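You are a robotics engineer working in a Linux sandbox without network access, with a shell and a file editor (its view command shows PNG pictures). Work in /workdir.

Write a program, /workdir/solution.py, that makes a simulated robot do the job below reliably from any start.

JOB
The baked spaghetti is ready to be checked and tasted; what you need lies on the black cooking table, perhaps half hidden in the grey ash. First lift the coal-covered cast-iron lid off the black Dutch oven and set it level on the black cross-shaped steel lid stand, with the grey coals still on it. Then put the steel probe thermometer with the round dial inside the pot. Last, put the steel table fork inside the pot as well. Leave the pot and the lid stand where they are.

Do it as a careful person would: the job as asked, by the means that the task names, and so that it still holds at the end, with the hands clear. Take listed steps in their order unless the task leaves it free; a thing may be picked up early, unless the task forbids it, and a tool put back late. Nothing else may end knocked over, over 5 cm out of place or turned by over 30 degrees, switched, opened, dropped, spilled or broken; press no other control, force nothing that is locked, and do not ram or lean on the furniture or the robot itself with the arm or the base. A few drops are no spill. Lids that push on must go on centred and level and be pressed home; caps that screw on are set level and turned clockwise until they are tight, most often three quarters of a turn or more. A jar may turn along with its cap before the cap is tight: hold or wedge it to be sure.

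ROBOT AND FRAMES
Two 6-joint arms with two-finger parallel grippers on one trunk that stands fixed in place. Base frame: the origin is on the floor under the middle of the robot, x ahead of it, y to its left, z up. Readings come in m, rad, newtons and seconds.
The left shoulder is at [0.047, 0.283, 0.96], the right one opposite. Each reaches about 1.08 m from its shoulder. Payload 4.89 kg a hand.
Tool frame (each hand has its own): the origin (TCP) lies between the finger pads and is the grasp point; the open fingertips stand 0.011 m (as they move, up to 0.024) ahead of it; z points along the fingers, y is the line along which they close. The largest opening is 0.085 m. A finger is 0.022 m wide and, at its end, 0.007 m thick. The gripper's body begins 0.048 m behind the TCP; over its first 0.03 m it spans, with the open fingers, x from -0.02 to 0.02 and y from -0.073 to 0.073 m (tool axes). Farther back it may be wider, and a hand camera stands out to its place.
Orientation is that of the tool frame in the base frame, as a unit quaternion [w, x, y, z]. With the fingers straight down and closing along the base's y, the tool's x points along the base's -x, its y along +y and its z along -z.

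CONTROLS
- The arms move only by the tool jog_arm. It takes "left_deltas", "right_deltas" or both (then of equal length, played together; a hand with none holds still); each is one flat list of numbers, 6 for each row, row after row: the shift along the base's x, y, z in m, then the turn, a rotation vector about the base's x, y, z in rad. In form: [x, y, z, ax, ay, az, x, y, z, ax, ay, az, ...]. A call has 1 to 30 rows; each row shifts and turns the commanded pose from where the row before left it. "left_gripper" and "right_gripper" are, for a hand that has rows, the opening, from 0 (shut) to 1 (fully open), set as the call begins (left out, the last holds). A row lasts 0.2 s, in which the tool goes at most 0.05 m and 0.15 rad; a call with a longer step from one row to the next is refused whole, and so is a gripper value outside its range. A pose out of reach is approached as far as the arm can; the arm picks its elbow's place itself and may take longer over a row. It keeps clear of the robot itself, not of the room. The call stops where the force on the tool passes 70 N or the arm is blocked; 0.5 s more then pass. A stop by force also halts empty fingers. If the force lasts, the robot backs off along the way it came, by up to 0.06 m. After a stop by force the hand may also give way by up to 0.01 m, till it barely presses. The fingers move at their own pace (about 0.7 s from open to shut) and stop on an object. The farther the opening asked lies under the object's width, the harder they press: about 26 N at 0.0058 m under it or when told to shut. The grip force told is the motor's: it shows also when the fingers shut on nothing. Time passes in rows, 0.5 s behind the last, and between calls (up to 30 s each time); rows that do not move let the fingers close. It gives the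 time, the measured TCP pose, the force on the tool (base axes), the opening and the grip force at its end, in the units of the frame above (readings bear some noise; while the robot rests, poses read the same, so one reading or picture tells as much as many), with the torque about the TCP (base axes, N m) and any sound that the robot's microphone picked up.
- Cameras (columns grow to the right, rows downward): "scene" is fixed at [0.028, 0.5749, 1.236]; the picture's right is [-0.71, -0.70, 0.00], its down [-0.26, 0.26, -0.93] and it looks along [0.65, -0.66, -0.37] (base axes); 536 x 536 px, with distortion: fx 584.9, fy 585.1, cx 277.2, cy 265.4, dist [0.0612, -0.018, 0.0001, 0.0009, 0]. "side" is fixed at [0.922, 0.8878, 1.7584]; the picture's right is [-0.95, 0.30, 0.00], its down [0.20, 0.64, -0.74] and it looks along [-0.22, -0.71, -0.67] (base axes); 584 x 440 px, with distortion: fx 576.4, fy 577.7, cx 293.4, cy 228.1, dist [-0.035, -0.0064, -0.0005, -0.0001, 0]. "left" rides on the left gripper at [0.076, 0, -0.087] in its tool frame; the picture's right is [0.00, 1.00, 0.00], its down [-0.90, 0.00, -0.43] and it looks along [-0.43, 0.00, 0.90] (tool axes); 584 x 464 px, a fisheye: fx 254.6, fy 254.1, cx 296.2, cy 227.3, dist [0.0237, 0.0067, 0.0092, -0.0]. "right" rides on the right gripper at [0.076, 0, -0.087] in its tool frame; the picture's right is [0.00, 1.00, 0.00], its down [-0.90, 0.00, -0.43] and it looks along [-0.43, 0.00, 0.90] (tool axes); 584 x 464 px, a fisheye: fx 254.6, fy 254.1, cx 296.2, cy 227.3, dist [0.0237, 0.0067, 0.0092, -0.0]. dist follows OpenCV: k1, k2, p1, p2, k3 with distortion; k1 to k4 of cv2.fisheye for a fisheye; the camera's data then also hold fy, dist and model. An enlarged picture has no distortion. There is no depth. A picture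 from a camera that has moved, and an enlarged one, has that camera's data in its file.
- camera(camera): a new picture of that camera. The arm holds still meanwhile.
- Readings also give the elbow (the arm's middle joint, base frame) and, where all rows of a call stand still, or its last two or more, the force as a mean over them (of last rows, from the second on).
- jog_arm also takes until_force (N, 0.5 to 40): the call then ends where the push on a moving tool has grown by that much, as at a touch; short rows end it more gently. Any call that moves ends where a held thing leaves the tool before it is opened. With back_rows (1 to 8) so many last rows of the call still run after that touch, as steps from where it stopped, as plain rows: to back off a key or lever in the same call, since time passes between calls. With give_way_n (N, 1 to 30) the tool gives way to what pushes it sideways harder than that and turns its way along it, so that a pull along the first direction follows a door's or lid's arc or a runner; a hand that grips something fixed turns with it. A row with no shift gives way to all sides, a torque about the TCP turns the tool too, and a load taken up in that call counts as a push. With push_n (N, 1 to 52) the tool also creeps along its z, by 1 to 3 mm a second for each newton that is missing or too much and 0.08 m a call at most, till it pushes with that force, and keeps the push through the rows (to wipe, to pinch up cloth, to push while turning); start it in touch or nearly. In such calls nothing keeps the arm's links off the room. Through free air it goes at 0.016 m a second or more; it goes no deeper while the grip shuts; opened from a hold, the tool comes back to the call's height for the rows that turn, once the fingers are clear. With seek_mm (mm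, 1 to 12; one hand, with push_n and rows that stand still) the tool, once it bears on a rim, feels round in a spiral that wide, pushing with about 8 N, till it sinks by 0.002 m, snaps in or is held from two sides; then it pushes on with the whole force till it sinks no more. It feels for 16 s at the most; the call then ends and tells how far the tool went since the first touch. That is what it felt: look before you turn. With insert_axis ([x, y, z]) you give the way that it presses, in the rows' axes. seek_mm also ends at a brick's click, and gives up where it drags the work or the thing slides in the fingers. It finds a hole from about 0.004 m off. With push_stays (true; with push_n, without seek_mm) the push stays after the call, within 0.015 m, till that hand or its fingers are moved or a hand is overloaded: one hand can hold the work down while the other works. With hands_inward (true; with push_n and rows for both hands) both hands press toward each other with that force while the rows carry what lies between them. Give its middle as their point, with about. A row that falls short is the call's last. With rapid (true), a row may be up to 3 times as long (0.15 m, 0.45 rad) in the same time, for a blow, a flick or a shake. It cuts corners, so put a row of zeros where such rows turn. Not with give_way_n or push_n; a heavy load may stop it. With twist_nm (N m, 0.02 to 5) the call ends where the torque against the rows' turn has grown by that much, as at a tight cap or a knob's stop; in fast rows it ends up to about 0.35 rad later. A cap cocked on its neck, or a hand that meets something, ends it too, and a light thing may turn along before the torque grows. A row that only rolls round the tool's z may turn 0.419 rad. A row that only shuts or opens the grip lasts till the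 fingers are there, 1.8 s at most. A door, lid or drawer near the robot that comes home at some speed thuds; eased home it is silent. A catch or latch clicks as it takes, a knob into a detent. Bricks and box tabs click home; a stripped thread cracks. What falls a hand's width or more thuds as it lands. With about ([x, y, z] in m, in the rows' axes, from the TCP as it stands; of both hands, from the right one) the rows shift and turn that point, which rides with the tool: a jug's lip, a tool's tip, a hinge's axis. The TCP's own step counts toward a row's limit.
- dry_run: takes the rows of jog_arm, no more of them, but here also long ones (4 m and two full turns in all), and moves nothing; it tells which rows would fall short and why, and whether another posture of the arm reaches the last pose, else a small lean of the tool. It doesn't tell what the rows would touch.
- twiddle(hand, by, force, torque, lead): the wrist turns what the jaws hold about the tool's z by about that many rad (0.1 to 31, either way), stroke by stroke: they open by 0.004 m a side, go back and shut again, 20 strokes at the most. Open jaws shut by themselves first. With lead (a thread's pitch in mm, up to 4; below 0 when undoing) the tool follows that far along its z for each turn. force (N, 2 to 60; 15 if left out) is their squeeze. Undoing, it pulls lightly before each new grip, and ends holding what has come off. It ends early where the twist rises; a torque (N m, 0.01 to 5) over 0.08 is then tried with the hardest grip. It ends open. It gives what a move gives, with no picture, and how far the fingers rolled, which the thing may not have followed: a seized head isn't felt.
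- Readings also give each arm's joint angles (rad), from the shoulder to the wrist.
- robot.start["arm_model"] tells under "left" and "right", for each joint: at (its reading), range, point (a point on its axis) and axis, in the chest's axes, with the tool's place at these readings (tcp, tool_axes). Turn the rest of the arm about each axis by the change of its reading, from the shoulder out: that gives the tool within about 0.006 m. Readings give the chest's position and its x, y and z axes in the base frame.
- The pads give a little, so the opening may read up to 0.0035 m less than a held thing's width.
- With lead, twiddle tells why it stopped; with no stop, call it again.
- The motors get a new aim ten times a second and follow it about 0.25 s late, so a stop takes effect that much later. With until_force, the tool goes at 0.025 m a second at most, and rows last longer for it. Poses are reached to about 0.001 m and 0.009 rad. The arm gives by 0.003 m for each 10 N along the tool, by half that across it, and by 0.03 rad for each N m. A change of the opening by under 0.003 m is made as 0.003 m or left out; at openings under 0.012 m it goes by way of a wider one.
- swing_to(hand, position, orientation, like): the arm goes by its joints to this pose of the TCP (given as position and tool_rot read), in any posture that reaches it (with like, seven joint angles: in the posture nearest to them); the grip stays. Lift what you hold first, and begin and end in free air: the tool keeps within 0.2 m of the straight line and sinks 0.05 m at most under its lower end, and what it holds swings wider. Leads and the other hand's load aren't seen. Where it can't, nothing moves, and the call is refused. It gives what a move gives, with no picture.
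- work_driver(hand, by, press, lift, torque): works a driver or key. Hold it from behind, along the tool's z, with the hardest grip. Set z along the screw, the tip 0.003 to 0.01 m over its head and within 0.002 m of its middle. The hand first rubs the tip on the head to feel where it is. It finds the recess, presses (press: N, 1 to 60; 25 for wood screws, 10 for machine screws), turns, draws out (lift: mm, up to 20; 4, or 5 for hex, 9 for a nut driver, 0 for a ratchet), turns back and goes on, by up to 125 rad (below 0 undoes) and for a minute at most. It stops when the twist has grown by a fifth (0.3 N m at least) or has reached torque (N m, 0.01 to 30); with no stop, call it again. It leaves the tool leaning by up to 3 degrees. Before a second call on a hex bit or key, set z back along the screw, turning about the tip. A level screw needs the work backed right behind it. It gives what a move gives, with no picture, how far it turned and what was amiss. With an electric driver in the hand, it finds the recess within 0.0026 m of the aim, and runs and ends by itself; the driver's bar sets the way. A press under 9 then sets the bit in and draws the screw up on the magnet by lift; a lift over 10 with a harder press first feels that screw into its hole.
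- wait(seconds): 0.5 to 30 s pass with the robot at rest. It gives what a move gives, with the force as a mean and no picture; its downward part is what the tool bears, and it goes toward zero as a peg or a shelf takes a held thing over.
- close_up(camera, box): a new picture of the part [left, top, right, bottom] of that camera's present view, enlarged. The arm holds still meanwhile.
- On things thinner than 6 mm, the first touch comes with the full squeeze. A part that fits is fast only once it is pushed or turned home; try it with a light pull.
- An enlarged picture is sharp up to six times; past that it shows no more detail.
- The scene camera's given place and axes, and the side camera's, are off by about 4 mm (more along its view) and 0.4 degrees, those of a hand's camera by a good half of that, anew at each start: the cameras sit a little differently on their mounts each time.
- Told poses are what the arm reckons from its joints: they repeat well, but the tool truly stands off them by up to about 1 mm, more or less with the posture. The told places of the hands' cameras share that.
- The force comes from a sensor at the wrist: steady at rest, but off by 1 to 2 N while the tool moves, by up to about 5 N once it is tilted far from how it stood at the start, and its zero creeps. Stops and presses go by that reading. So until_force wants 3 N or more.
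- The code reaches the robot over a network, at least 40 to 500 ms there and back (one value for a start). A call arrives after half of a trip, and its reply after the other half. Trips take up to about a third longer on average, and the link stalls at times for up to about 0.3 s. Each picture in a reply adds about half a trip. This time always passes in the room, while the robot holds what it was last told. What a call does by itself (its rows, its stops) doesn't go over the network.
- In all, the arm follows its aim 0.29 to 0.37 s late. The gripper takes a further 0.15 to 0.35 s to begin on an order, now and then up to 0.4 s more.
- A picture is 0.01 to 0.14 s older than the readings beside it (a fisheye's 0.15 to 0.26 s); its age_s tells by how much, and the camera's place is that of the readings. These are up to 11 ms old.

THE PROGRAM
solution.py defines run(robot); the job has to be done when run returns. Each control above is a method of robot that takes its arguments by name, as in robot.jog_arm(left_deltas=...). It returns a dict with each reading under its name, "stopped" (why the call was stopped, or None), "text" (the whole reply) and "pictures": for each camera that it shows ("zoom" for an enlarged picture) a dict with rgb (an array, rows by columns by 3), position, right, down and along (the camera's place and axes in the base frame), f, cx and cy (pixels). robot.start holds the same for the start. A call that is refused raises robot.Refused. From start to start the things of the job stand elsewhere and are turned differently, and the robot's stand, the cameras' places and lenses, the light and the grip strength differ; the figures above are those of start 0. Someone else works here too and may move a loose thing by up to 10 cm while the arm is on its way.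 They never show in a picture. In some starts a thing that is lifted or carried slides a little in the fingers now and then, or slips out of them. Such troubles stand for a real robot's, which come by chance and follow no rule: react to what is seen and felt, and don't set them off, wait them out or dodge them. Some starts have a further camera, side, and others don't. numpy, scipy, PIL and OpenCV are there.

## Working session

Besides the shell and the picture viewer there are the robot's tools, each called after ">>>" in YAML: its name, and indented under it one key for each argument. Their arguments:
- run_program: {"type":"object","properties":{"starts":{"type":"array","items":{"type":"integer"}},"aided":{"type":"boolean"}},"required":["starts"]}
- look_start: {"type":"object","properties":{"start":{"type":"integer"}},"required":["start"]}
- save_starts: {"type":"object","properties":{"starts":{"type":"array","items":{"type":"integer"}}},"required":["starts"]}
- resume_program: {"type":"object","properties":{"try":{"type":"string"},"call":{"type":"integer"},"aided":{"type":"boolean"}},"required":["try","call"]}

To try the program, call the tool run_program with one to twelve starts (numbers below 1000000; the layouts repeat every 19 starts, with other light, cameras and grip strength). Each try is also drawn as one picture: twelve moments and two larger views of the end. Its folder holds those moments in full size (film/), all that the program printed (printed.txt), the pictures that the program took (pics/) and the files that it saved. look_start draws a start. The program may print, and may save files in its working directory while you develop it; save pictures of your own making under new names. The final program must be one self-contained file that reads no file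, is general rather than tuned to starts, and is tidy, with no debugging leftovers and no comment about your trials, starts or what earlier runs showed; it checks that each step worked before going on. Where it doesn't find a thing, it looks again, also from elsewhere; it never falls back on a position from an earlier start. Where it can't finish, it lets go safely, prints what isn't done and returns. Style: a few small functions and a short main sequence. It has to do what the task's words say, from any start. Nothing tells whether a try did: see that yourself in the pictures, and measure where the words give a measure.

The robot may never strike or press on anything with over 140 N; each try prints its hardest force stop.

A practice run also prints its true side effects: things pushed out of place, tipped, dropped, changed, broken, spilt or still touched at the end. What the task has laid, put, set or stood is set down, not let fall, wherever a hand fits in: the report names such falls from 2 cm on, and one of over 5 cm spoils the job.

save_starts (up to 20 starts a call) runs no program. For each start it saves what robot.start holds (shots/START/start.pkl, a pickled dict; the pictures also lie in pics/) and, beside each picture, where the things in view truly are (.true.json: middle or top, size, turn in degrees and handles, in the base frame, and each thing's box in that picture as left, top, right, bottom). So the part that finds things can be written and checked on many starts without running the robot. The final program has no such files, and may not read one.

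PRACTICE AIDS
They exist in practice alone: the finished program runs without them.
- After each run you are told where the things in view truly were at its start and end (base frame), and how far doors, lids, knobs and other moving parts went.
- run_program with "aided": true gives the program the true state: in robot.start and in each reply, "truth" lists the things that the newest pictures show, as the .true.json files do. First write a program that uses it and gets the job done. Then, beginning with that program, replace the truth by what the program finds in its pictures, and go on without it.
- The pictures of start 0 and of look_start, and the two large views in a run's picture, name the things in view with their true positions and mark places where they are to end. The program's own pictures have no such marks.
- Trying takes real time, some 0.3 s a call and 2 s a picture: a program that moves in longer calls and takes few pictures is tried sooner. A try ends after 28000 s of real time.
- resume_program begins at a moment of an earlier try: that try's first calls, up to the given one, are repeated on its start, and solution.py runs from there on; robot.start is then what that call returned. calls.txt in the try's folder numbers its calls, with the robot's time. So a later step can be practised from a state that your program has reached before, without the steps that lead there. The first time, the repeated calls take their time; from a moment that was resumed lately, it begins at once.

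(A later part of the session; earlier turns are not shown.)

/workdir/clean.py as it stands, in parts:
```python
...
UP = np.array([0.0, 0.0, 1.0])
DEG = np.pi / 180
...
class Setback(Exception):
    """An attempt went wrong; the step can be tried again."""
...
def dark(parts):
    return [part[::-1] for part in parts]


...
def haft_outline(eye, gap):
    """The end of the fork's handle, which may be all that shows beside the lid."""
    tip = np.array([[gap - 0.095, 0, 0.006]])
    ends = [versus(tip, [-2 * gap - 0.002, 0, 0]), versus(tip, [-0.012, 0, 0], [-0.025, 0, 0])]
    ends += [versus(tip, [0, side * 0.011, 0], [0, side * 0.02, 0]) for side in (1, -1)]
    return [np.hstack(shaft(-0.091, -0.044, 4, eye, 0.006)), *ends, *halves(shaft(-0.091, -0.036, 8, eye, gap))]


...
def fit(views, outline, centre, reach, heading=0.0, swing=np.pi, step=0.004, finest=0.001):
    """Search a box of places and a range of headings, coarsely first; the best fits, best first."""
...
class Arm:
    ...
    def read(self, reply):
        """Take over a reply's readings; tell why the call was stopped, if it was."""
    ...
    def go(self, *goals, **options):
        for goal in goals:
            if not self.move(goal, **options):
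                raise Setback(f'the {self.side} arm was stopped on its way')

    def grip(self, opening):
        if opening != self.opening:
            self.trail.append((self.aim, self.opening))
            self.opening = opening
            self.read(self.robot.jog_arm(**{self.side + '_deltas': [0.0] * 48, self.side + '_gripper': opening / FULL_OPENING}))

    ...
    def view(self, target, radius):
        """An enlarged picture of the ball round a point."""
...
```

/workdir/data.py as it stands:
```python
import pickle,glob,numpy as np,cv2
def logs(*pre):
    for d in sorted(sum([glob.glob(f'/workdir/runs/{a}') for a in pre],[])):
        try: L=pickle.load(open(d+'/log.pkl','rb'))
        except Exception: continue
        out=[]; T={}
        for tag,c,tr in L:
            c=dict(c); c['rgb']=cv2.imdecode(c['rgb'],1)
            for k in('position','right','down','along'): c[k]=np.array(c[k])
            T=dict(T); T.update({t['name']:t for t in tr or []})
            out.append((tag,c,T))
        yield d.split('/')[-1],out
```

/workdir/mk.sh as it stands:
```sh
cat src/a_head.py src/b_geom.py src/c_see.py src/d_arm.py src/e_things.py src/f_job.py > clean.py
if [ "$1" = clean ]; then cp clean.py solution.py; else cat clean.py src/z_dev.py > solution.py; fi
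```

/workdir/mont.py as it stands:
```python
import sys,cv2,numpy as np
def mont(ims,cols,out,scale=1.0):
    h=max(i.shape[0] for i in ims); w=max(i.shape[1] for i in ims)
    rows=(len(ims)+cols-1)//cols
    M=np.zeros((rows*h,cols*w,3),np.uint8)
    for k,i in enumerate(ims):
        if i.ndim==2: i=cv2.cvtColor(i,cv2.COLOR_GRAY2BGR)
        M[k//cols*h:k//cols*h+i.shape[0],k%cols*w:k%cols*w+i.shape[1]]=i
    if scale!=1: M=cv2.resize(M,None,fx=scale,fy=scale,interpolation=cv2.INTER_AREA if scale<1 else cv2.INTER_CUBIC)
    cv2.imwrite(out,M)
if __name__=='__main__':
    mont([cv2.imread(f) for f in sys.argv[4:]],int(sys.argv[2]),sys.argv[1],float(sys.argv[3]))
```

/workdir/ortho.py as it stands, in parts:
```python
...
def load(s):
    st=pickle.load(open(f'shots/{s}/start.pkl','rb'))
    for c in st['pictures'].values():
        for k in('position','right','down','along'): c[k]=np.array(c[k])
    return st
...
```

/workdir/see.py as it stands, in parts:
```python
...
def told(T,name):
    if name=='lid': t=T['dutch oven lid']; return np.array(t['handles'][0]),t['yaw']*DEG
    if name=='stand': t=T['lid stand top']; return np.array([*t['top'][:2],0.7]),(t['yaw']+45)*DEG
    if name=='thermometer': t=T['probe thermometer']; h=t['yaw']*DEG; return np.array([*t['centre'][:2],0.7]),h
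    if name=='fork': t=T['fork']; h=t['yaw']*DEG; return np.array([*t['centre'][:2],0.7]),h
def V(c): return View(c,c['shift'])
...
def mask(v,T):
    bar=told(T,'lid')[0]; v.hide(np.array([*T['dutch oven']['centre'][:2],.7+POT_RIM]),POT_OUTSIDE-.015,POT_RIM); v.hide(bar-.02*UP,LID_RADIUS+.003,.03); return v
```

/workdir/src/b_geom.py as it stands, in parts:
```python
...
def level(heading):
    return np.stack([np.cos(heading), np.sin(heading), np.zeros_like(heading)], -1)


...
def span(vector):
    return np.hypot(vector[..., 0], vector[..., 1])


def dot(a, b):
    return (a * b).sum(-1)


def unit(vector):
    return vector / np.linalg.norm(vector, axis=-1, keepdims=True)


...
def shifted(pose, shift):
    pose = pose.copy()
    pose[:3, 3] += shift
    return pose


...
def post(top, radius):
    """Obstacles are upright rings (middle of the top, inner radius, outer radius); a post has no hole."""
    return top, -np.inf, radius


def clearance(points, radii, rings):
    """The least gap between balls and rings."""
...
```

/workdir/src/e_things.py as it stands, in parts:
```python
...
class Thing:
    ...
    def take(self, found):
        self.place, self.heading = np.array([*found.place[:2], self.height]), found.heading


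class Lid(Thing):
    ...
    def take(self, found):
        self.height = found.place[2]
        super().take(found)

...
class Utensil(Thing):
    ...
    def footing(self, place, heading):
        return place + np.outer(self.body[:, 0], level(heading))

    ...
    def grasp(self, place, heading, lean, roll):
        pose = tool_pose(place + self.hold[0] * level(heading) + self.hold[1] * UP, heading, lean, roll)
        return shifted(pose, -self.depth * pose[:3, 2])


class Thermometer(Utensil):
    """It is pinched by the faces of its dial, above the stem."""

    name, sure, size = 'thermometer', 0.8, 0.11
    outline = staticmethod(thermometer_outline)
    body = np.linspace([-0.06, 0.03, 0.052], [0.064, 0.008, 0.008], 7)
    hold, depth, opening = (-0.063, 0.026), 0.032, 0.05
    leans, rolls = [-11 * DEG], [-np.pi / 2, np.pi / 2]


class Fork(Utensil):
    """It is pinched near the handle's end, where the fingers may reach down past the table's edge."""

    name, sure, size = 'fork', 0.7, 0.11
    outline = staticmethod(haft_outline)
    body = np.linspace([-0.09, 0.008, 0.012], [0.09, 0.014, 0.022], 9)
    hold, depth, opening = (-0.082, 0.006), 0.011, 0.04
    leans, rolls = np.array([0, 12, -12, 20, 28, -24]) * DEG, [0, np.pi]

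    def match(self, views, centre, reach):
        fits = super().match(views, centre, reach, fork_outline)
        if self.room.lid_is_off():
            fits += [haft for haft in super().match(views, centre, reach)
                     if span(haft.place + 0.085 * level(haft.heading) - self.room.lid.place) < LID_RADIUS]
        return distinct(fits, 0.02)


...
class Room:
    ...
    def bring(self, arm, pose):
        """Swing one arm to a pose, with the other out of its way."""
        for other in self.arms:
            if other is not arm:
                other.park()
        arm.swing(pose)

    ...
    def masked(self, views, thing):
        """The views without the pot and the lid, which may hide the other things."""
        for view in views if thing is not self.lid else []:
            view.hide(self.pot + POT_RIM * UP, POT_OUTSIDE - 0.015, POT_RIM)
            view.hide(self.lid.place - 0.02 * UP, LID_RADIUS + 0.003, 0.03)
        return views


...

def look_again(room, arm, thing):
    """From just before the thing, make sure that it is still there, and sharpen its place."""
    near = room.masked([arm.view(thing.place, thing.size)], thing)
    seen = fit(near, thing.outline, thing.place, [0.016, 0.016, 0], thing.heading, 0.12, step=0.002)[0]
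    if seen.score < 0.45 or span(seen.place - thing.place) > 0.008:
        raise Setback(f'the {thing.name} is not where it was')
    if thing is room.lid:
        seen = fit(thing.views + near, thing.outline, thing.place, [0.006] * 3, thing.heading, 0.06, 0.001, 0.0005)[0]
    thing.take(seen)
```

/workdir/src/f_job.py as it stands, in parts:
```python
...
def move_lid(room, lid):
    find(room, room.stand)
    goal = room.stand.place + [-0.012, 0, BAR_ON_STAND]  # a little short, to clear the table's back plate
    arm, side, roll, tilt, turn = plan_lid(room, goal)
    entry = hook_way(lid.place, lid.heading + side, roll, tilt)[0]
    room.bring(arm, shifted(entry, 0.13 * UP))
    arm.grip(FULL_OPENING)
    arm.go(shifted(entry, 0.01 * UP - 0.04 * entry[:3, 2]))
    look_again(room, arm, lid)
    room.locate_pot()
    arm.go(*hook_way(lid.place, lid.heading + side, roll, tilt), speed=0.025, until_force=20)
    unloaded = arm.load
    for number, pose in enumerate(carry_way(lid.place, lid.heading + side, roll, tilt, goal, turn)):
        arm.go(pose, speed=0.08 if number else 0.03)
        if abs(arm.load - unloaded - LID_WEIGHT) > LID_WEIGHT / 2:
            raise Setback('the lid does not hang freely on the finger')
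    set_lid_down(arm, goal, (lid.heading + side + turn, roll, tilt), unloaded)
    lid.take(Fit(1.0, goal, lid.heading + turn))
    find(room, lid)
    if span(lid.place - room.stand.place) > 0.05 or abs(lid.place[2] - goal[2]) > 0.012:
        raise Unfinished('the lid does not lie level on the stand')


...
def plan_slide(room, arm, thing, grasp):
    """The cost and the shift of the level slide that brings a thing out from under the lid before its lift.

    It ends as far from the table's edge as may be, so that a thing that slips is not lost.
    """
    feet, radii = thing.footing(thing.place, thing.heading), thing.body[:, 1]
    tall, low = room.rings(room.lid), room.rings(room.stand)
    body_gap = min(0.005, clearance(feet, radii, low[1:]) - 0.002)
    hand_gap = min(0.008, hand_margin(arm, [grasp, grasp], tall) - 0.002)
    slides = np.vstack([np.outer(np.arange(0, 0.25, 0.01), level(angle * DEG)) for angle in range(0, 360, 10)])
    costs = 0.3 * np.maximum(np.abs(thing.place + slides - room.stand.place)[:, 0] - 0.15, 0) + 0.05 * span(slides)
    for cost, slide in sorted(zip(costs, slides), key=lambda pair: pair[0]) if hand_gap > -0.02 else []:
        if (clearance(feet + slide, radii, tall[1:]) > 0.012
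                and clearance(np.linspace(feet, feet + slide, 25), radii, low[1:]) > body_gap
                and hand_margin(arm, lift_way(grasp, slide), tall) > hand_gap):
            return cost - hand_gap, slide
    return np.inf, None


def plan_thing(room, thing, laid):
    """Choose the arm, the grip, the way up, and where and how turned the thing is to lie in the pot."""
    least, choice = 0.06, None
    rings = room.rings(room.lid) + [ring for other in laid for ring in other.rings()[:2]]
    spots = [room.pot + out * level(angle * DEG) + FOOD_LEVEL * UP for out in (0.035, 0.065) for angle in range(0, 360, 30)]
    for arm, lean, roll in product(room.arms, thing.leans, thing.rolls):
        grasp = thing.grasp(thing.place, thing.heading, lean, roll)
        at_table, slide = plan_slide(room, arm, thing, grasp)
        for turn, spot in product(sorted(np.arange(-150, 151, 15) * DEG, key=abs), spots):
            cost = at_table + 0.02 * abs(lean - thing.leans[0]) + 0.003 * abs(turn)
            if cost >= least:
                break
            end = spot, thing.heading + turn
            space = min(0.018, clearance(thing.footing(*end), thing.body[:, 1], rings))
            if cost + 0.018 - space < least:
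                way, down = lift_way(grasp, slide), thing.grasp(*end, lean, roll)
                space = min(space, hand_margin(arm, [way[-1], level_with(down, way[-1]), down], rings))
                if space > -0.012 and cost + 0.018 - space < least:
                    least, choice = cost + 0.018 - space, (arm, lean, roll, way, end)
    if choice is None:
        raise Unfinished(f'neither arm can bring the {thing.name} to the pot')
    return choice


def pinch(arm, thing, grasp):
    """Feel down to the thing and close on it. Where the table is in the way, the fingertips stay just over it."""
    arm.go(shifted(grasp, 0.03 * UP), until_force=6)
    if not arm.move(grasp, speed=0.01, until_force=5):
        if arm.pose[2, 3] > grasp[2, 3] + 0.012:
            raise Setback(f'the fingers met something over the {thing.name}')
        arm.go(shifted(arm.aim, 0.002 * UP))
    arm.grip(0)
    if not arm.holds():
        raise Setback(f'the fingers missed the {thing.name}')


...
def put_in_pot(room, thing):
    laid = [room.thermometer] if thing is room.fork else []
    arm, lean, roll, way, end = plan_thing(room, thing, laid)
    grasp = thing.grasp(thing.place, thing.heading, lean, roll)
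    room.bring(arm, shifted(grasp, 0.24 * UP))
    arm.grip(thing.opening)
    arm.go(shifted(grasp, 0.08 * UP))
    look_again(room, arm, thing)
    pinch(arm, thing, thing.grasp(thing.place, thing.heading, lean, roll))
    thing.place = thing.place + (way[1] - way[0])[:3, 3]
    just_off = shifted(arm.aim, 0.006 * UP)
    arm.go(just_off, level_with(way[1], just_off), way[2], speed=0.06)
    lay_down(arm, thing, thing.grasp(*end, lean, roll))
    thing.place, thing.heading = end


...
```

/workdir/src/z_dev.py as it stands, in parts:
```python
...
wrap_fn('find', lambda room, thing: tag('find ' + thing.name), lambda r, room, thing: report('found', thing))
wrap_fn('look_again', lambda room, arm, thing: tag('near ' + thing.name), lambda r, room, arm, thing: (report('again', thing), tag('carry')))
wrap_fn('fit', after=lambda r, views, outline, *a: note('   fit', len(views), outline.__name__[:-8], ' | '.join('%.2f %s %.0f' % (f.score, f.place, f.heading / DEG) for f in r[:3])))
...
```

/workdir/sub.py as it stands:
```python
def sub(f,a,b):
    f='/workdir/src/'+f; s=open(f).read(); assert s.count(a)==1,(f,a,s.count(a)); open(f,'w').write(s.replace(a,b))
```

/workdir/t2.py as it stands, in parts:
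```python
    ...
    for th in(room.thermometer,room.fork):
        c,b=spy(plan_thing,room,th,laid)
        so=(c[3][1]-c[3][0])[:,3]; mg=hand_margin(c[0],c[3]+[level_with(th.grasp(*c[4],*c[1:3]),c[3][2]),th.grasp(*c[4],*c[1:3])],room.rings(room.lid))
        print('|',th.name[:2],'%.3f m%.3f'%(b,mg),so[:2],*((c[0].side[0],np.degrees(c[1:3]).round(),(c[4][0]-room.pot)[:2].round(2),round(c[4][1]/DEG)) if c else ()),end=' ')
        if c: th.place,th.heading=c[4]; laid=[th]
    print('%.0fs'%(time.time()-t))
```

View /workdir/v/a.png

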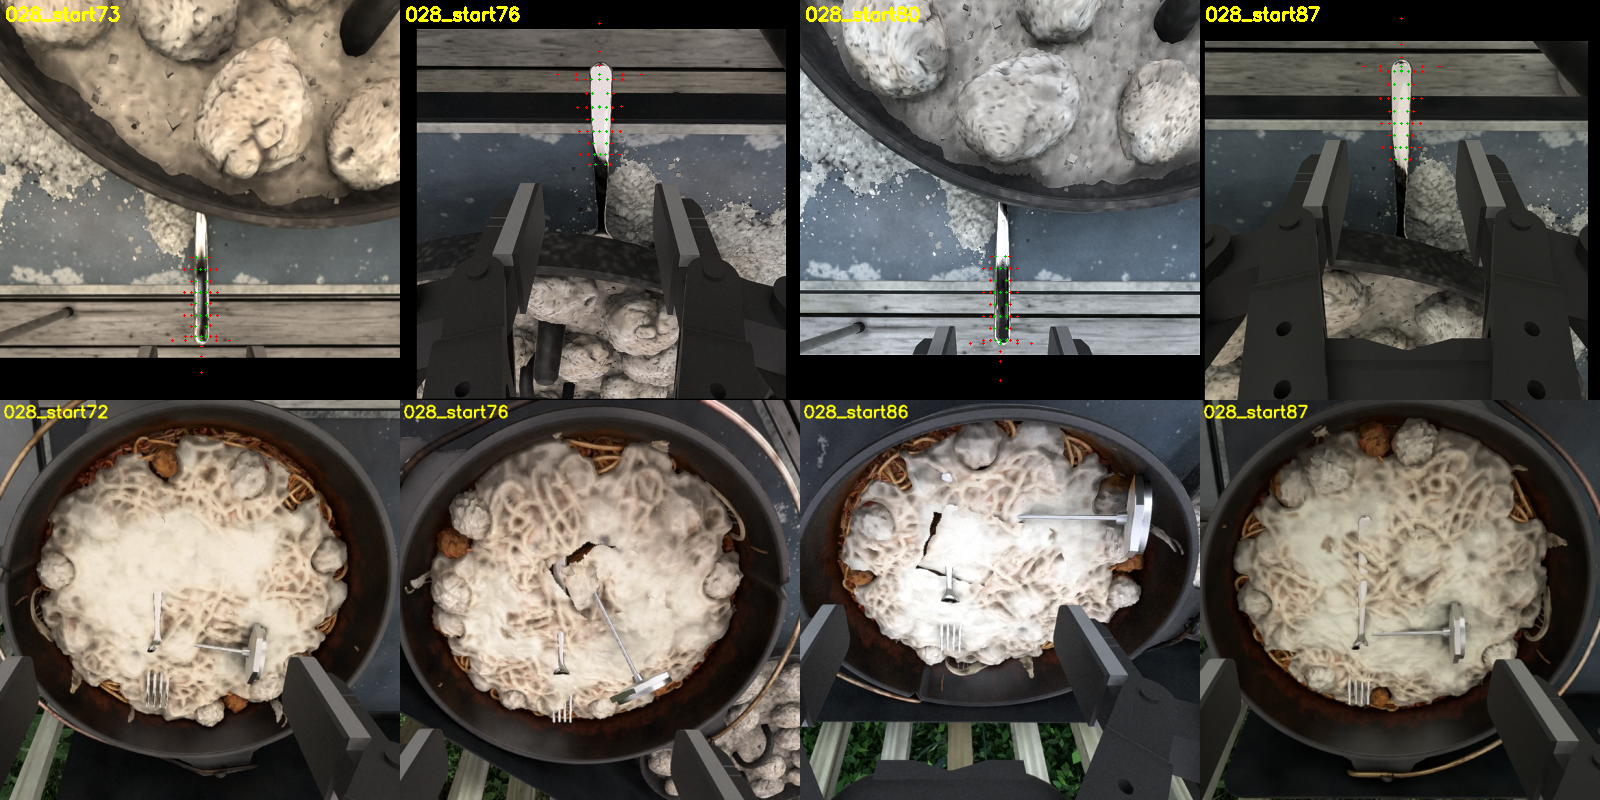

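```bash
cd /workdir; cat > t15.py <<'E'
from see import *
ims=[]
for name,L in logs('028_start*'):
    for tag,c,T in L:
        if tag.startswith('laid') and name[-2:] in('76','86','66','81','74','78'):
            p=np.array([*T['dutch oven']['centre'][:2],.805]); v=V(c)
            # top view in base axes
            g=np.stack(np.meshgrid(np.linspace(.16,-.16,380),np.linspace(.16,-.16,380),indexing='ij'),-1); P=np.concatenate([g,np.zeros((380,380,1))],-1)+p
            q=(P-v.eye)@v.matrix.T; im=cv2.remap(np.ascontiguousarray(c['rgb'][...,::-1]),np.float32(q[...,0]/q[...,2]),np.float32(q[...,1]/q[...,2]),cv2.INTER_LINEAR)
            cv2.putText(im,name[-2:]+' '+tag[5:9]+' %d'%T['dutch oven']['yaw'],(5,20),0,.6,(0,255,255),2); ims.append(im)
    names=set(k for tag,c,T in L for k in T)
print(names)
mont(ims,4,'v/a.png')
E
python3 t15.py; sed -n '/plan thermometer/,/plan fork/p' runs/028_start76/trace.txt | grep -v swing | cut -c1-120 | tail -9;  sed -n '/plan fork/,$p' runs/028_start86/trace.txt | grep -v swing | cut -c1-120 | tail -12
```

```text
{'ashed coal', 'dutch oven', 'cheesy meatball', 'wire bail', 'plain meatball', 'dutch oven lid', 'probe thermometer', 'thermometer needle', 'baked spaghetti serving', 'fork', 'lid stand', 'teaspoon', 'lid stand top'}
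189.8 jog_a l [ 0.715 -0.119  0.943] f [ 0.6  1.1 -0.2] g 0.0097 
191.9 jog_a l [ 0.715 -0.12   0.897] f [0.7 0.7 0.3] g 0.0097 
195.3 jog_a l [ 0.715 -0.12   0.872] f [0.5 0.4 0. ] g 0.0097 
202.0 jog_a l [ 0.715 -0.12   0.846] f [1.4 0.6 1.8] g 0.0097 eft hand): the force on the tool changed by as much as was
204.9 jog_a l [ 0.715 -0.12   0.845] f [ 1.   0.7 -0.1] g 0.0304 
208.1 jog_a l [ 0.714 -0.119  0.995] f [ 1.   0.2 -0.2] g 0.0304 
211.1 jog_a l [ 0.714 -0.119  0.995] f [ 1.2  0.5 -0.6] g 0.0 
214.4 jog_a l [ 0.714 -0.119  0.995] f [ 1.2  0.3 -0.6] g 0.085 
## plan fork right [12.  0.] [0.028 0.158] [0.035 0.    0.095] 45
240.4 jog_a l [0.702 0.451 0.725] f [-1.4 -2.7  5.6] g 0.0115 
246.3 jog_a l [0.703 0.451 0.902] f [-0.5 -0.5 -0.4] g 0.0115 
253.1 jog_a l [0.799 0.035 0.902] f [ 0.2  0.7 -0.2] g 0.0115 
257.4 jog_a l [ 0.835 -0.119  0.902] f [0.  0.8 0. ] g 0.0115 
259.3 jog_a l [ 0.835 -0.119  0.857] f [0.3 0.1 0.6] g 0.0115 
262.4 jog_a l [ 0.835 -0.119  0.831] f [-0.3  0.   0.5] g 0.0115 
267.7 jog_a l [ 0.836 -0.119  0.814] f [0.5 0.  0.9] g 0.0115 eft hand): the force on the tool changed by as much as was
270.4 jog_a l [ 0.836 -0.119  0.814] f [0.4 0.  0.8] g 0.0304 
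273.1 jog_a l [ 0.834 -0.118  0.943] f [-0.1  0.  -0.1] g 0.0304 
276.1 jog_a l [ 0.834 -0.118  0.942] f [ 0.   0.1 -0.1] g 0.0 
279.4 jog_a l [ 0.834 -0.118  0.942] f [0.2 0.1 0. ] g 0.0852 
cpu 9
```

View /workdir/v/a.png

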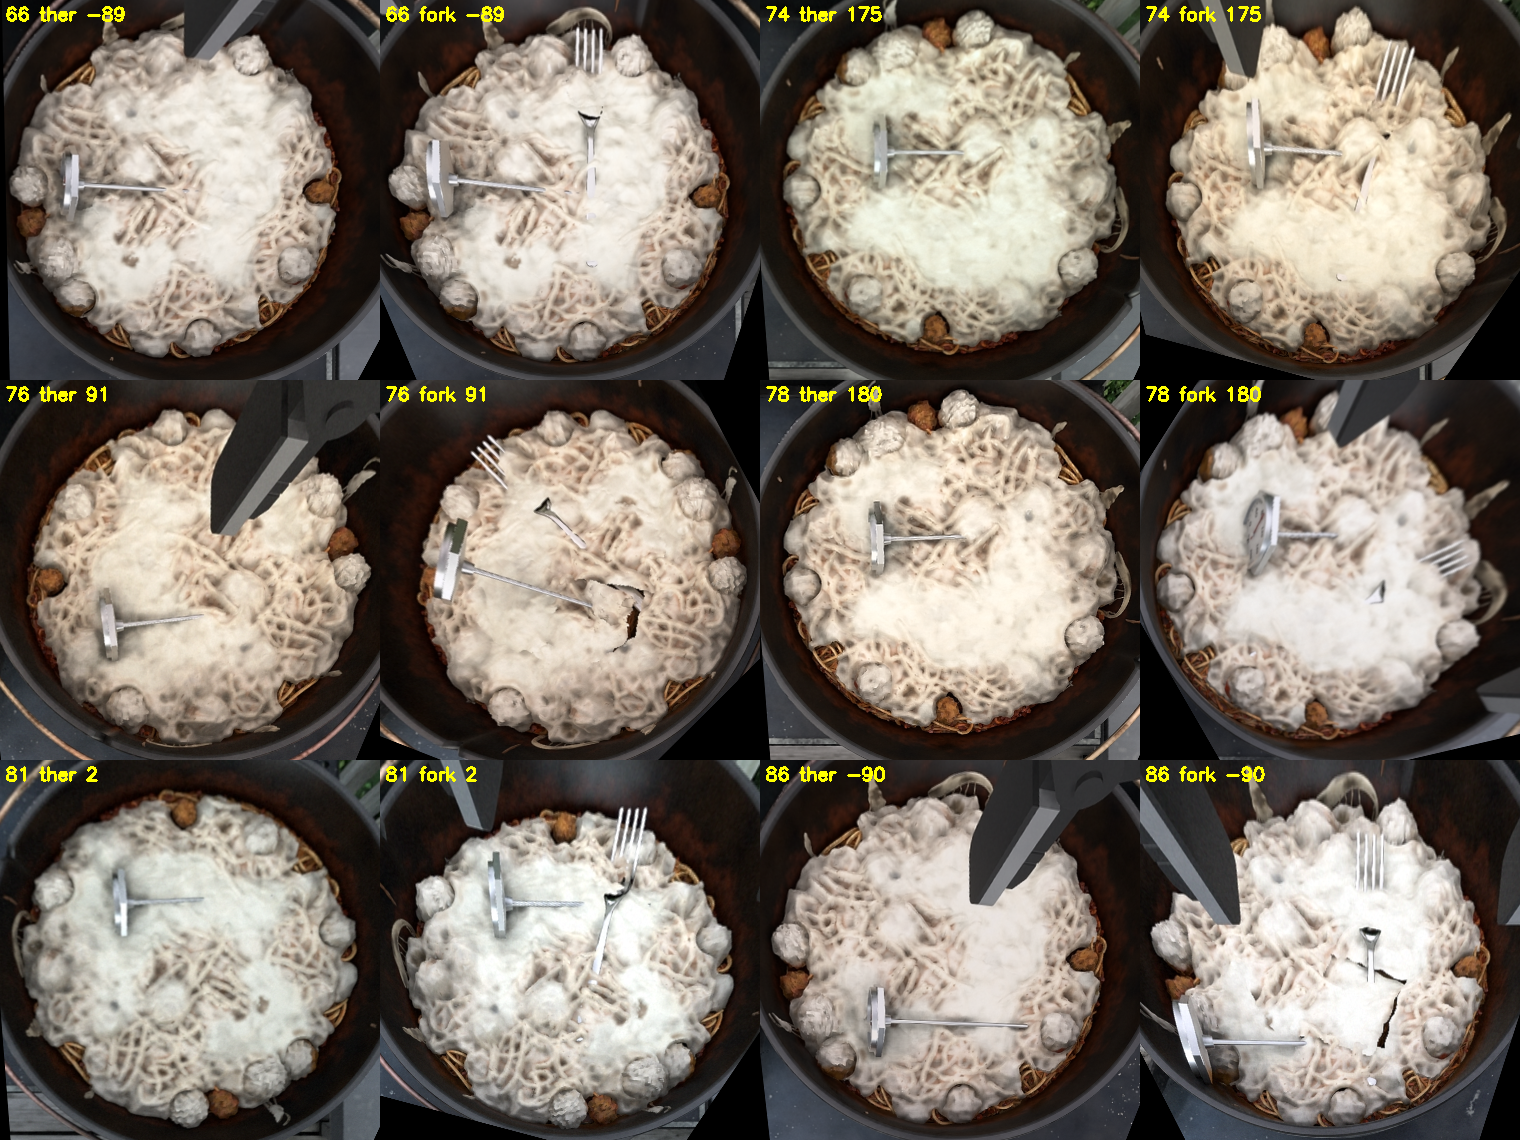

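```bash
cd /workdir; python3 - <<'E'
import pickle,glob,numpy as np
np.set_printoptions(precision=3,suppress=True)
for d in sorted(glob.glob('runs/028_start*')):
    L=pickle.load(open(d+'/log.pkl','rb'))
    o=[]
    for tag,c,tr in L:
        if tag.startswith('laid'):
            T={t['name']:t for t in tr}; P=T['dutch oven']; a=np.radians(P['yaw']); R=np.array([[np.cos(a),np.sin(a)],[-np.sin(a),np.cos(a)]])
            t=T.get('baked spaghetti serving')
            if t: o.append('%s %s z%.3f y%.0f t%s'%(tag[5:7],R@(np.array(t['centre'][:2])-P['centre'][:2]),t['centre'][2],t['yaw']-P['yaw'],t.get('tilt')))
            th=T['probe thermometer']; o.append('TH %s t%s'%(np.array(th['centre'])-[*P['centre'][:2],0],th.get('tilt')))
    print(d[-2:],' | '.join(o))
print(t); print(T['cheesy meatball'])
E
```

```text
Traceback (most recent call last):
  File "<stdin>", line 10, in <module>
KeyError: 'yaw'
```

```bash
cd /workdir; cat > pot.py <<'E'
import pickle,glob,sys,numpy as np
np.set_printoptions(precision=3,suppress=True)
for d in sorted(glob.glob(f'runs/{sys.argv[1]}_start*')):
    L=pickle.load(open(d+'/log.pkl','rb'))
    o=[]
    for tag,c,tr in L:
        if tag.startswith('laid') and tr:
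            T={t['name']:t for t in tr}; P=T['dutch oven']; a=np.radians(P['yaw']); R=np.array([[np.cos(a),np.sin(a)],[-np.sin(a),np.cos(a)]])
            t=T.get('baked spaghetti serving')
            if t: o.append('%s %s z%.3f t%s'%(tag[5:7],R@(np.array(t['centre'][:2])-P['centre'][:2]),t['centre'][2],t.get('tilt')))
            th=T['probe thermometer']; o.append('TH %s t%s'%(np.array(th['centre'])-[*P['centre'][:2],0],th.get('tilt')))
    print(d.split('start')[1],' | '.join(o))
if len(sys.argv)>2: print(t); print(T['cheesy meatball'])
E
python3 pot.py 028 x
```

```text
66 th [-0.023  0.038] z0.770 tNone | TH [-0.001  0.038  0.809] t11 | fo [ 0.086 -0.062] z0.766 tNone | TH [-0.001  0.038  0.808] t11
72 th [-0.022  0.039] z0.770 tNone | TH [ 0.044 -0.002  0.806] t32 | fo [-0.039 -0.022] z0.771 tNone | TH [ 0.044 -0.002  0.806] t33
73 th [ 0.004 -0.107] z0.768 tNone | TH [ 0.029 -0.003  0.805] t17
74 th [ 0.003 -0.107] z0.768 tNone | TH [ 0.031 -0.003  0.806] t13 | fo [-0.039 -0.022] z0.771 tNone | TH [ 0.031 -0.003  0.806] t14
75 th [ 0.005 -0.107] z0.768 tNone | TH [ 0.028 -0.001  0.806] t20 | fo [0.058 0.094] z0.763 tNone | TH [ 0.028 -0.001  0.805] t20
76 th [-0.056  0.097] z0.768 tNone | TH [-0.041  0.005  0.803] t42 | fo [-0.106 -0.046] z0.768 tNone | TH [-0.025  0.002  0.824] t45
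78 th [ 0.004 -0.107] z0.768 tNone | TH [0.027 0.    0.806] t21 | fo [-0.039 -0.022] z0.771 tNone | TH [ 0.029 -0.001  0.806] t19
80 th [-0.023  0.038] z0.770 tNone | TH [0.03  0.    0.806] t26
81 th [-0.056  0.097] z0.769 tNone | TH [ 0.042 -0.003  0.802] t17 | fo [-0.063 -0.089] z0.765 tNone | TH [ 0.042 -0.003  0.802] t17
82 th [ 0.004 -0.107] z0.768 tNone | TH [0.028 0.    0.806] t22
86 th [ 0.022 -0.038] z0.770 tNone | TH [-0.063 -0.001  0.807] t11 | fo [0.044 0.021] z0.767 tNone | TH [-0.079  0.04   0.806] t78
87 th [ 0.022 -0.039] z0.770 tNone | TH [ 0.033 -0.001  0.804] t23 | fo [-0.023  0.039] z0.770 tNone | TH [ 0.034 -0.002  0.803] t21
{'name': 'baked spaghetti serving', 'centre': [0.734, -0.284, 0.77], 'corners': [[0.771, -0.268, 0.745], [0.706, -0.262, 0.777], [0.695, -0.292, 0.761], [0.752, -0.319, 0.761]], 'top_z': 0.8}
{'name': 'cheesy meatball', 'centre': [0.762, -0.453, 0.786], 'corners': [[0.781, -0.45, 0.789], [0.766, -0.437, 0.785], [0.743, -0.458, 0.786], [0.756, -0.471, 0.783]], 'top_z': 0.802}
```

```bash
cd /workdir; cat > t16.py <<'E'
from see import *
dk=lambda e,g: dark(haft_outline(e,g))
for name,L in logs('028_start*'):
    for tag,c,T in [x for x in L if x[0]=='near fork'][:2]:
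        p,h=told(T,'fork'); v=[mask(V(c),T)]; o=[]
        for ol in(haft_outline,dk):
            f=fit(v,ol,p,[.016,.016,0],h,.12,step=.002)[0]; o.append('%.2f %s %.0f'%(f.score,((f.place-p-.082*(level(f.heading)-level(h)))[:2]*1000).round(),f.heading/DEG))
            o.append('off '+' '.join('%.2f'%fit(v,ol,p+[0,dy,0],[.008,.008,0],h,.12,step=.002)[0].score for dy in(-.04,-.022,.022,.04)))
        print(name[-2:],' | '.join(o))
E
python3 t16.py
```

```text
66 0.89 [-2. -1.] 2 | off 0.25 0.55 0.54 0.18 | 0.56 [ 3. 13.] -8 | off 0.30 0.46 0.54 0.34
72 0.88 [ 0. -0.] 2 | off 0.34 0.55 0.25 0.26 | 0.47 [-8. 12.] -5 | off 0.33 0.36 0.37 0.34
73 0.41 [2. 5.] 8 | off 0.27 0.26 0.41 0.29 | 0.50 [ 2. -3.] -2 | off 0.34 0.46 0.33 0.34
73 0.42 [1. 5.] 9 | off 0.21 0.29 0.42 0.25 | 0.50 [6. 1.] 6 | off 0.34 0.46 0.33 0.35
74 0.82 [-3. -0.] 2 | off 0.24 0.53 0.26 0.19 | 0.56 [-2. 11.] -5 | off 0.28 0.39 0.38 0.26
75 0.83 [-3. -1.] 3 | off 0.24 0.51 0.58 0.22 | 0.49 [  1. -10.] 8 | off 0.32 0.45 0.48 0.33
76 0.84 [-4.  1.] 2 | off 0.25 0.53 0.55 0.17 | 0.58 [-3. 11.] -3 | off 0.30 0.41 0.42 0.32
78 0.91 [-3. -1.] 1 | off 0.23 0.56 0.57 0.18 | 0.57 [-2. 11.] -6 | off 0.28 0.45 0.44 0.34
80 0.38 [-13.   5.] 7 | off 0.31 0.32 0.38 0.35 | 0.68 [ 5. -3.] 7 | off 0.44 0.65 0.38 0.41
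80 0.38 [-13.   5.] 7 | off 0.32 0.31 0.38 0.35 | 0.68 [ 4. -2.] 6 | off 0.41 0.62 0.39 0.39
81 0.90 [-4. -0.] 2 | off 0.24 0.55 0.23 0.20 | 0.56 [-2. 12.] -5 | off 0.27 0.41 0.41 0.27
82 0.38 [-14.   8.] 5 | off 0.33 0.30 0.43 0.35 | 0.68 [11.  1.] 8 | off 0.34 0.34 0.68 0.36
82 0.49 [13. -6.] 9 | off 0.31 0.36 0.36 0.35 | 0.70 [10. -0.] 9 | off 0.38 0.32 0.66 0.33
86 0.87 [-4. -1.] 2 | off 0.23 0.52 0.51 0.20 | 0.57 [-3. 11.] -5 | off 0.28 0.42 0.45 0.32
87 0.90 [ 1. -1.] 1 | off 0.33 0.25 0.23 0.26 | 0.41 [-8. 13.] -7 | off 0.31 0.31 0.33 0.35
```

```bash
cd /workdir; python3 - <<'E'
from sub import sub
s=open('src/e_things.py').read()
s=s[:s.index('def look_again')]+'''def look_again(room, arm, thing, *lookouts):
    """From just before the thing, make sure that it is still there, and sharpen its place."""
    for pose in lookouts:
        arm.go(pose)
        near = room.masked([arm.view(thing.place, thing.size)], thing)
        seen = fit(near, thing.outline, thing.place, [0.016, 0.016, 0], thing.heading, 0.12, step=0.002)[0]
        if seen.score > 0.55 and span(seen.place - thing.place) < 0.008:
            if thing is room.lid:
                seen = fit(thing.views + near, thing.outline, thing.place, [0.006] * 3, thing.heading, 0.06, 0.001, 0.0005)[0]
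            return thing.take(seen)
    raise Setback(f'the {thing.name} is not where it was')


'''
open('src/e_things.py','w').write(s)
sub('e_things.py','''    hold, depth, opening = (-0.063, 0.026), 0.032, 0.05
''','''    hold, depth, opening, berth = (-0.063, 0.026), 0.032, 0.05, 0.14
''')
sub('e_things.py','''    body = np.linspace([-0.09, 0.008, 0.012], [0.09, 0.014, 0.022], 9)
    hold, depth, opening = (-0.082, 0.006), 0.011, 0.04
''','''    body = np.vstack([[-0.082, 0.025, 0.012], np.linspace([-0.07, 0.008, 0.012], [0.09, 0.014, 0.022], 8)])
    hold, depth, opening, berth = (-0.082, 0.006), 0.011, 0.04, 0.165
''')
sub('f_job.py','''    arm.go(shifted(entry, 0.01 * UP - 0.04 * entry[:3, 2]))
    look_again(room, arm, lid)
''','''    lookout = shifted(entry, 0.01 * UP - 0.04 * entry[:3, 2])
    look_again(room, arm, lid, lookout, shifted(lookout, 0.04 * UP))
''')
sub('f_job.py','''    room.bring(arm, shifted(grasp, 0.24 * UP))
    arm.grip(thing.opening)
    arm.go(shifted(grasp, 0.08 * UP))
    look_again(room, arm, thing)
''','''    room.bring(arm, shifted(grasp, 0.24 * UP))
    arm.grip(thing.opening)
    aside = grasp[:3, 1] * np.copysign(0.07, dot(grasp[:3, 1], thing.place - room.pot))  # where steel mirrors no hand
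    look_again(room, arm, thing, shifted(grasp, 0.08 * UP), shifted(grasp, 0.16 * UP + aside))
''')
sub('f_job.py',"    arm.go(shifted(grasp, 0.03 * UP), until_force=6)","    arm.go(shifted(grasp, 0.08 * UP), shifted(grasp, 0.03 * UP), until_force=6)")
sub('f_job.py',"[:, 0] - 0.15, 0)","[:, 0] - thing.berth, 0)")
sub('f_job.py',"def plan_thing(room, thing, laid):","def plan_thing(room, thing):")
sub('f_job.py',"    rings = room.rings(room.lid) + [ring for other in laid for ring in other.rings()[:2]]\n",'''    if thing is room.fork:
        rings = taken = room.rings(room.lid, room.thermometer)
    else:
        rings = room.rings(room.lid)
        taken = rings + [post(room.pot + 0.11 * unit(room.fork.place - room.pot) + UP, 0.06)]  # kept for the fork
''')
sub('f_job.py',"thing.body[:, 1], rings))\n            if cost","thing.body[:, 1], taken))\n            if cost")
sub('f_job.py',"    laid = [room.thermometer] if thing is room.fork else []\n","")
sub('f_job.py',"plan_thing(room, thing, laid)","plan_thing(room, thing)")
sub('f_job.py',"+ 0.003 * abs(turn)\n            if cost >= least","+ 0.003 * abs(turn) + 0.001 * abs(roll)\n            if cost >= least")
sub('z_dev.py',"lambda room, arm, thing: tag('near ' + thing.name), lambda r, room, arm, thing:","lambda room, arm, thing, *a: tag('near ' + thing.name), lambda r, room, arm, thing, *a:")
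s=open('t2.py').read()
s=s.replace("room,th,laid)","room,th)").replace("if c: th.place","sp=clearance(th.footing(*c[4]),th.body[:,1],room.rings(*laid)); print('sp%.3f'%sp,end=' ')\n        if c: th.place").replace("room.rings(room.lid))","room.rings(room.lid,*laid))")
open('t2.py','w').write(s)
E
sh mk.sh; python3 t2.py 2>&1 | cut -d'|' -f2,3
```

```text
 th 0.012 m0.008 [0.017 0.047] r [-11. -90.] [0.06 0.  ] -90 sp0.034 | fo 0.005 m0.013 [0.026 0.148] l [0. 0.] [-0.02 -0.03] -60 sp0.026 2s
 th -0.003 m0.013 [0.06 0.  ] r [-11. -90.] [ 0.03 -0.06] -90 sp0.019 | fo 0.010 m0.012 [0.026 0.148] l [0. 0.] [-0.02  0.03] 45 sp0.013 1s
 th -0.003 m0.013 [0.06 0.  ] r [-11. -90.] [ 0.03 -0.06] -90 sp0.019 | fo 0.023 m0.001 [0.026 0.148] l [20.  0.] [0.03 0.06] 0 sp0.003 5s
 th -0.001 m0.014 [0.049 0.009] r [-11. -90.] [0.06 0.  ] -90 sp0.034 | fo 0.005 m0.013 [0.026 0.148] r [0. 0.] [-0.02 -0.03] -60 sp0.026 2s
 th -0.003 m0.013 [0.06 0.  ] r [-11. -90.] [ 0.03 -0.06] -90 sp0.019 | fo 0.021 m0.015 [-0.044  0.122] r [12.  0.] [-0.02  0.03] 60 sp0.016 5s
 th -0.001 m0.014 [0.049 0.009] r [-11. -90.] [ 0.03 -0.06] -90 sp0.019 | fo 0.009 m0.013 [0.026 0.148] l [0. 0.] [-0.03 -0.02] -75 sp0.014 2s
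 th -0.003 m0.013 [0.06 0.  ] r [-11. -90.] [ 0.03 -0.06] -90 sp0.019 | fo 0.021 m0.015 [-0.044  0.122] r [12.  0.] [-0.02  0.03] 60 sp0.016 6s
 th -0.003 m0.013 [0.06 0.  ] r [-11. -90.] [ 0.03 -0.06] -90 sp0.019 | fo 0.014 m0.010 [0.   0.15] r [12.  0.] [-0.02  0.03] 45 sp0.013 4s
 th 0.014 m0.020 [ 0.01  -0.059] r [-11. -90.] [ 0.03 -0.06] -90 sp0.019 | fo 0.001 m0.017 [0.015 0.026] r [0. 0.] [-0.02  0.03] 45 sp0.013 7s
 th -0.002 m0.013 [0.06 0.  ] r [-11. -90.] [ 0.   -0.04] -120 sp0.048 | fo 0.017 m0.011 [-0.024  0.138] r [0. 0.] [-0.03  0.02] 60 sp0.012 5s
 th 0.011 m0.017 [0.019 0.023] r [-11. -90.] [-0.03 -0.06] -30 sp0.034 | fo 0.015 m0.009 [0.026 0.148] l [12.  0.] [0.03 0.02] -45 sp0.033 3s
 th -0.003 m0.013 [0.06 0.  ] r [-11. -90.] [ 0.03 -0.06] -90 sp0.019 | fo 0.010 m0.015 [0.026 0.148] r [12.  0.] [-0.02  0.03] 60 sp0.016 3s
 th -0.003 m0.013 [0.06 0.  ] r [-11. -90.] [ 0.03 -0.06] -90 sp0.019 | fo 0.021 m0.015 [-0.044  0.122] r [12.  0.] [-0.02  0.03] 60 sp0.016 5s
 th -0.003 m0.013 [0.06 0.  ] r [-11. -90.] [ 0.03 -0.06] -90 sp0.019 | fo 0.009 m0.013 [0.026 0.148] l [0. 0.] [-0.03 -0.02] -75 sp0.014 2s
 th 0.002 m0.017 [0.038 0.014] r [-11. -90.] [0.06 0.  ] -90 sp0.034 | fo 0.010 m0.015 [0.026 0.148] l [12.  0.] [-0.02 -0.03] -60 sp0.026 3s
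 th -0.003 m0.013 [0.06 0.  ] r [-11. -90.] [ 0.03 -0.06] -90 sp0.019 | fo 0.009 m0.013 [0.026 0.148] r [0. 0.] [-0.02  0.03] 45 sp0.013 2s
 th -0.003 m0.013 [0.06 0.  ] r [-11. -90.] [ 0.03 -0.06] -90 sp0.019 | fo 0.009 m0.013 [0.   0.15] r [0. 0.] [-0.02  0.03] 45 sp0.013 5s
 th -0.003 m0.013 [0.06 0.  ] r [-11. -90.] [ 0.03 -0.06] -90 sp0.019 | fo 0.009 m0.013 [0.026 0.148] l [0. 0.] [-0.03 -0.02] -75 sp0.014 2s
 th -0.003 m0.013 [0.06 0.  ] r [-11. -90.] [ 0.03 -0.06] -90 sp0.019 | fo 0.011 m0.015 [0.026 0.148] l [12.  0.] [-0.03 -0.02] -90 sp0.023 3s
```

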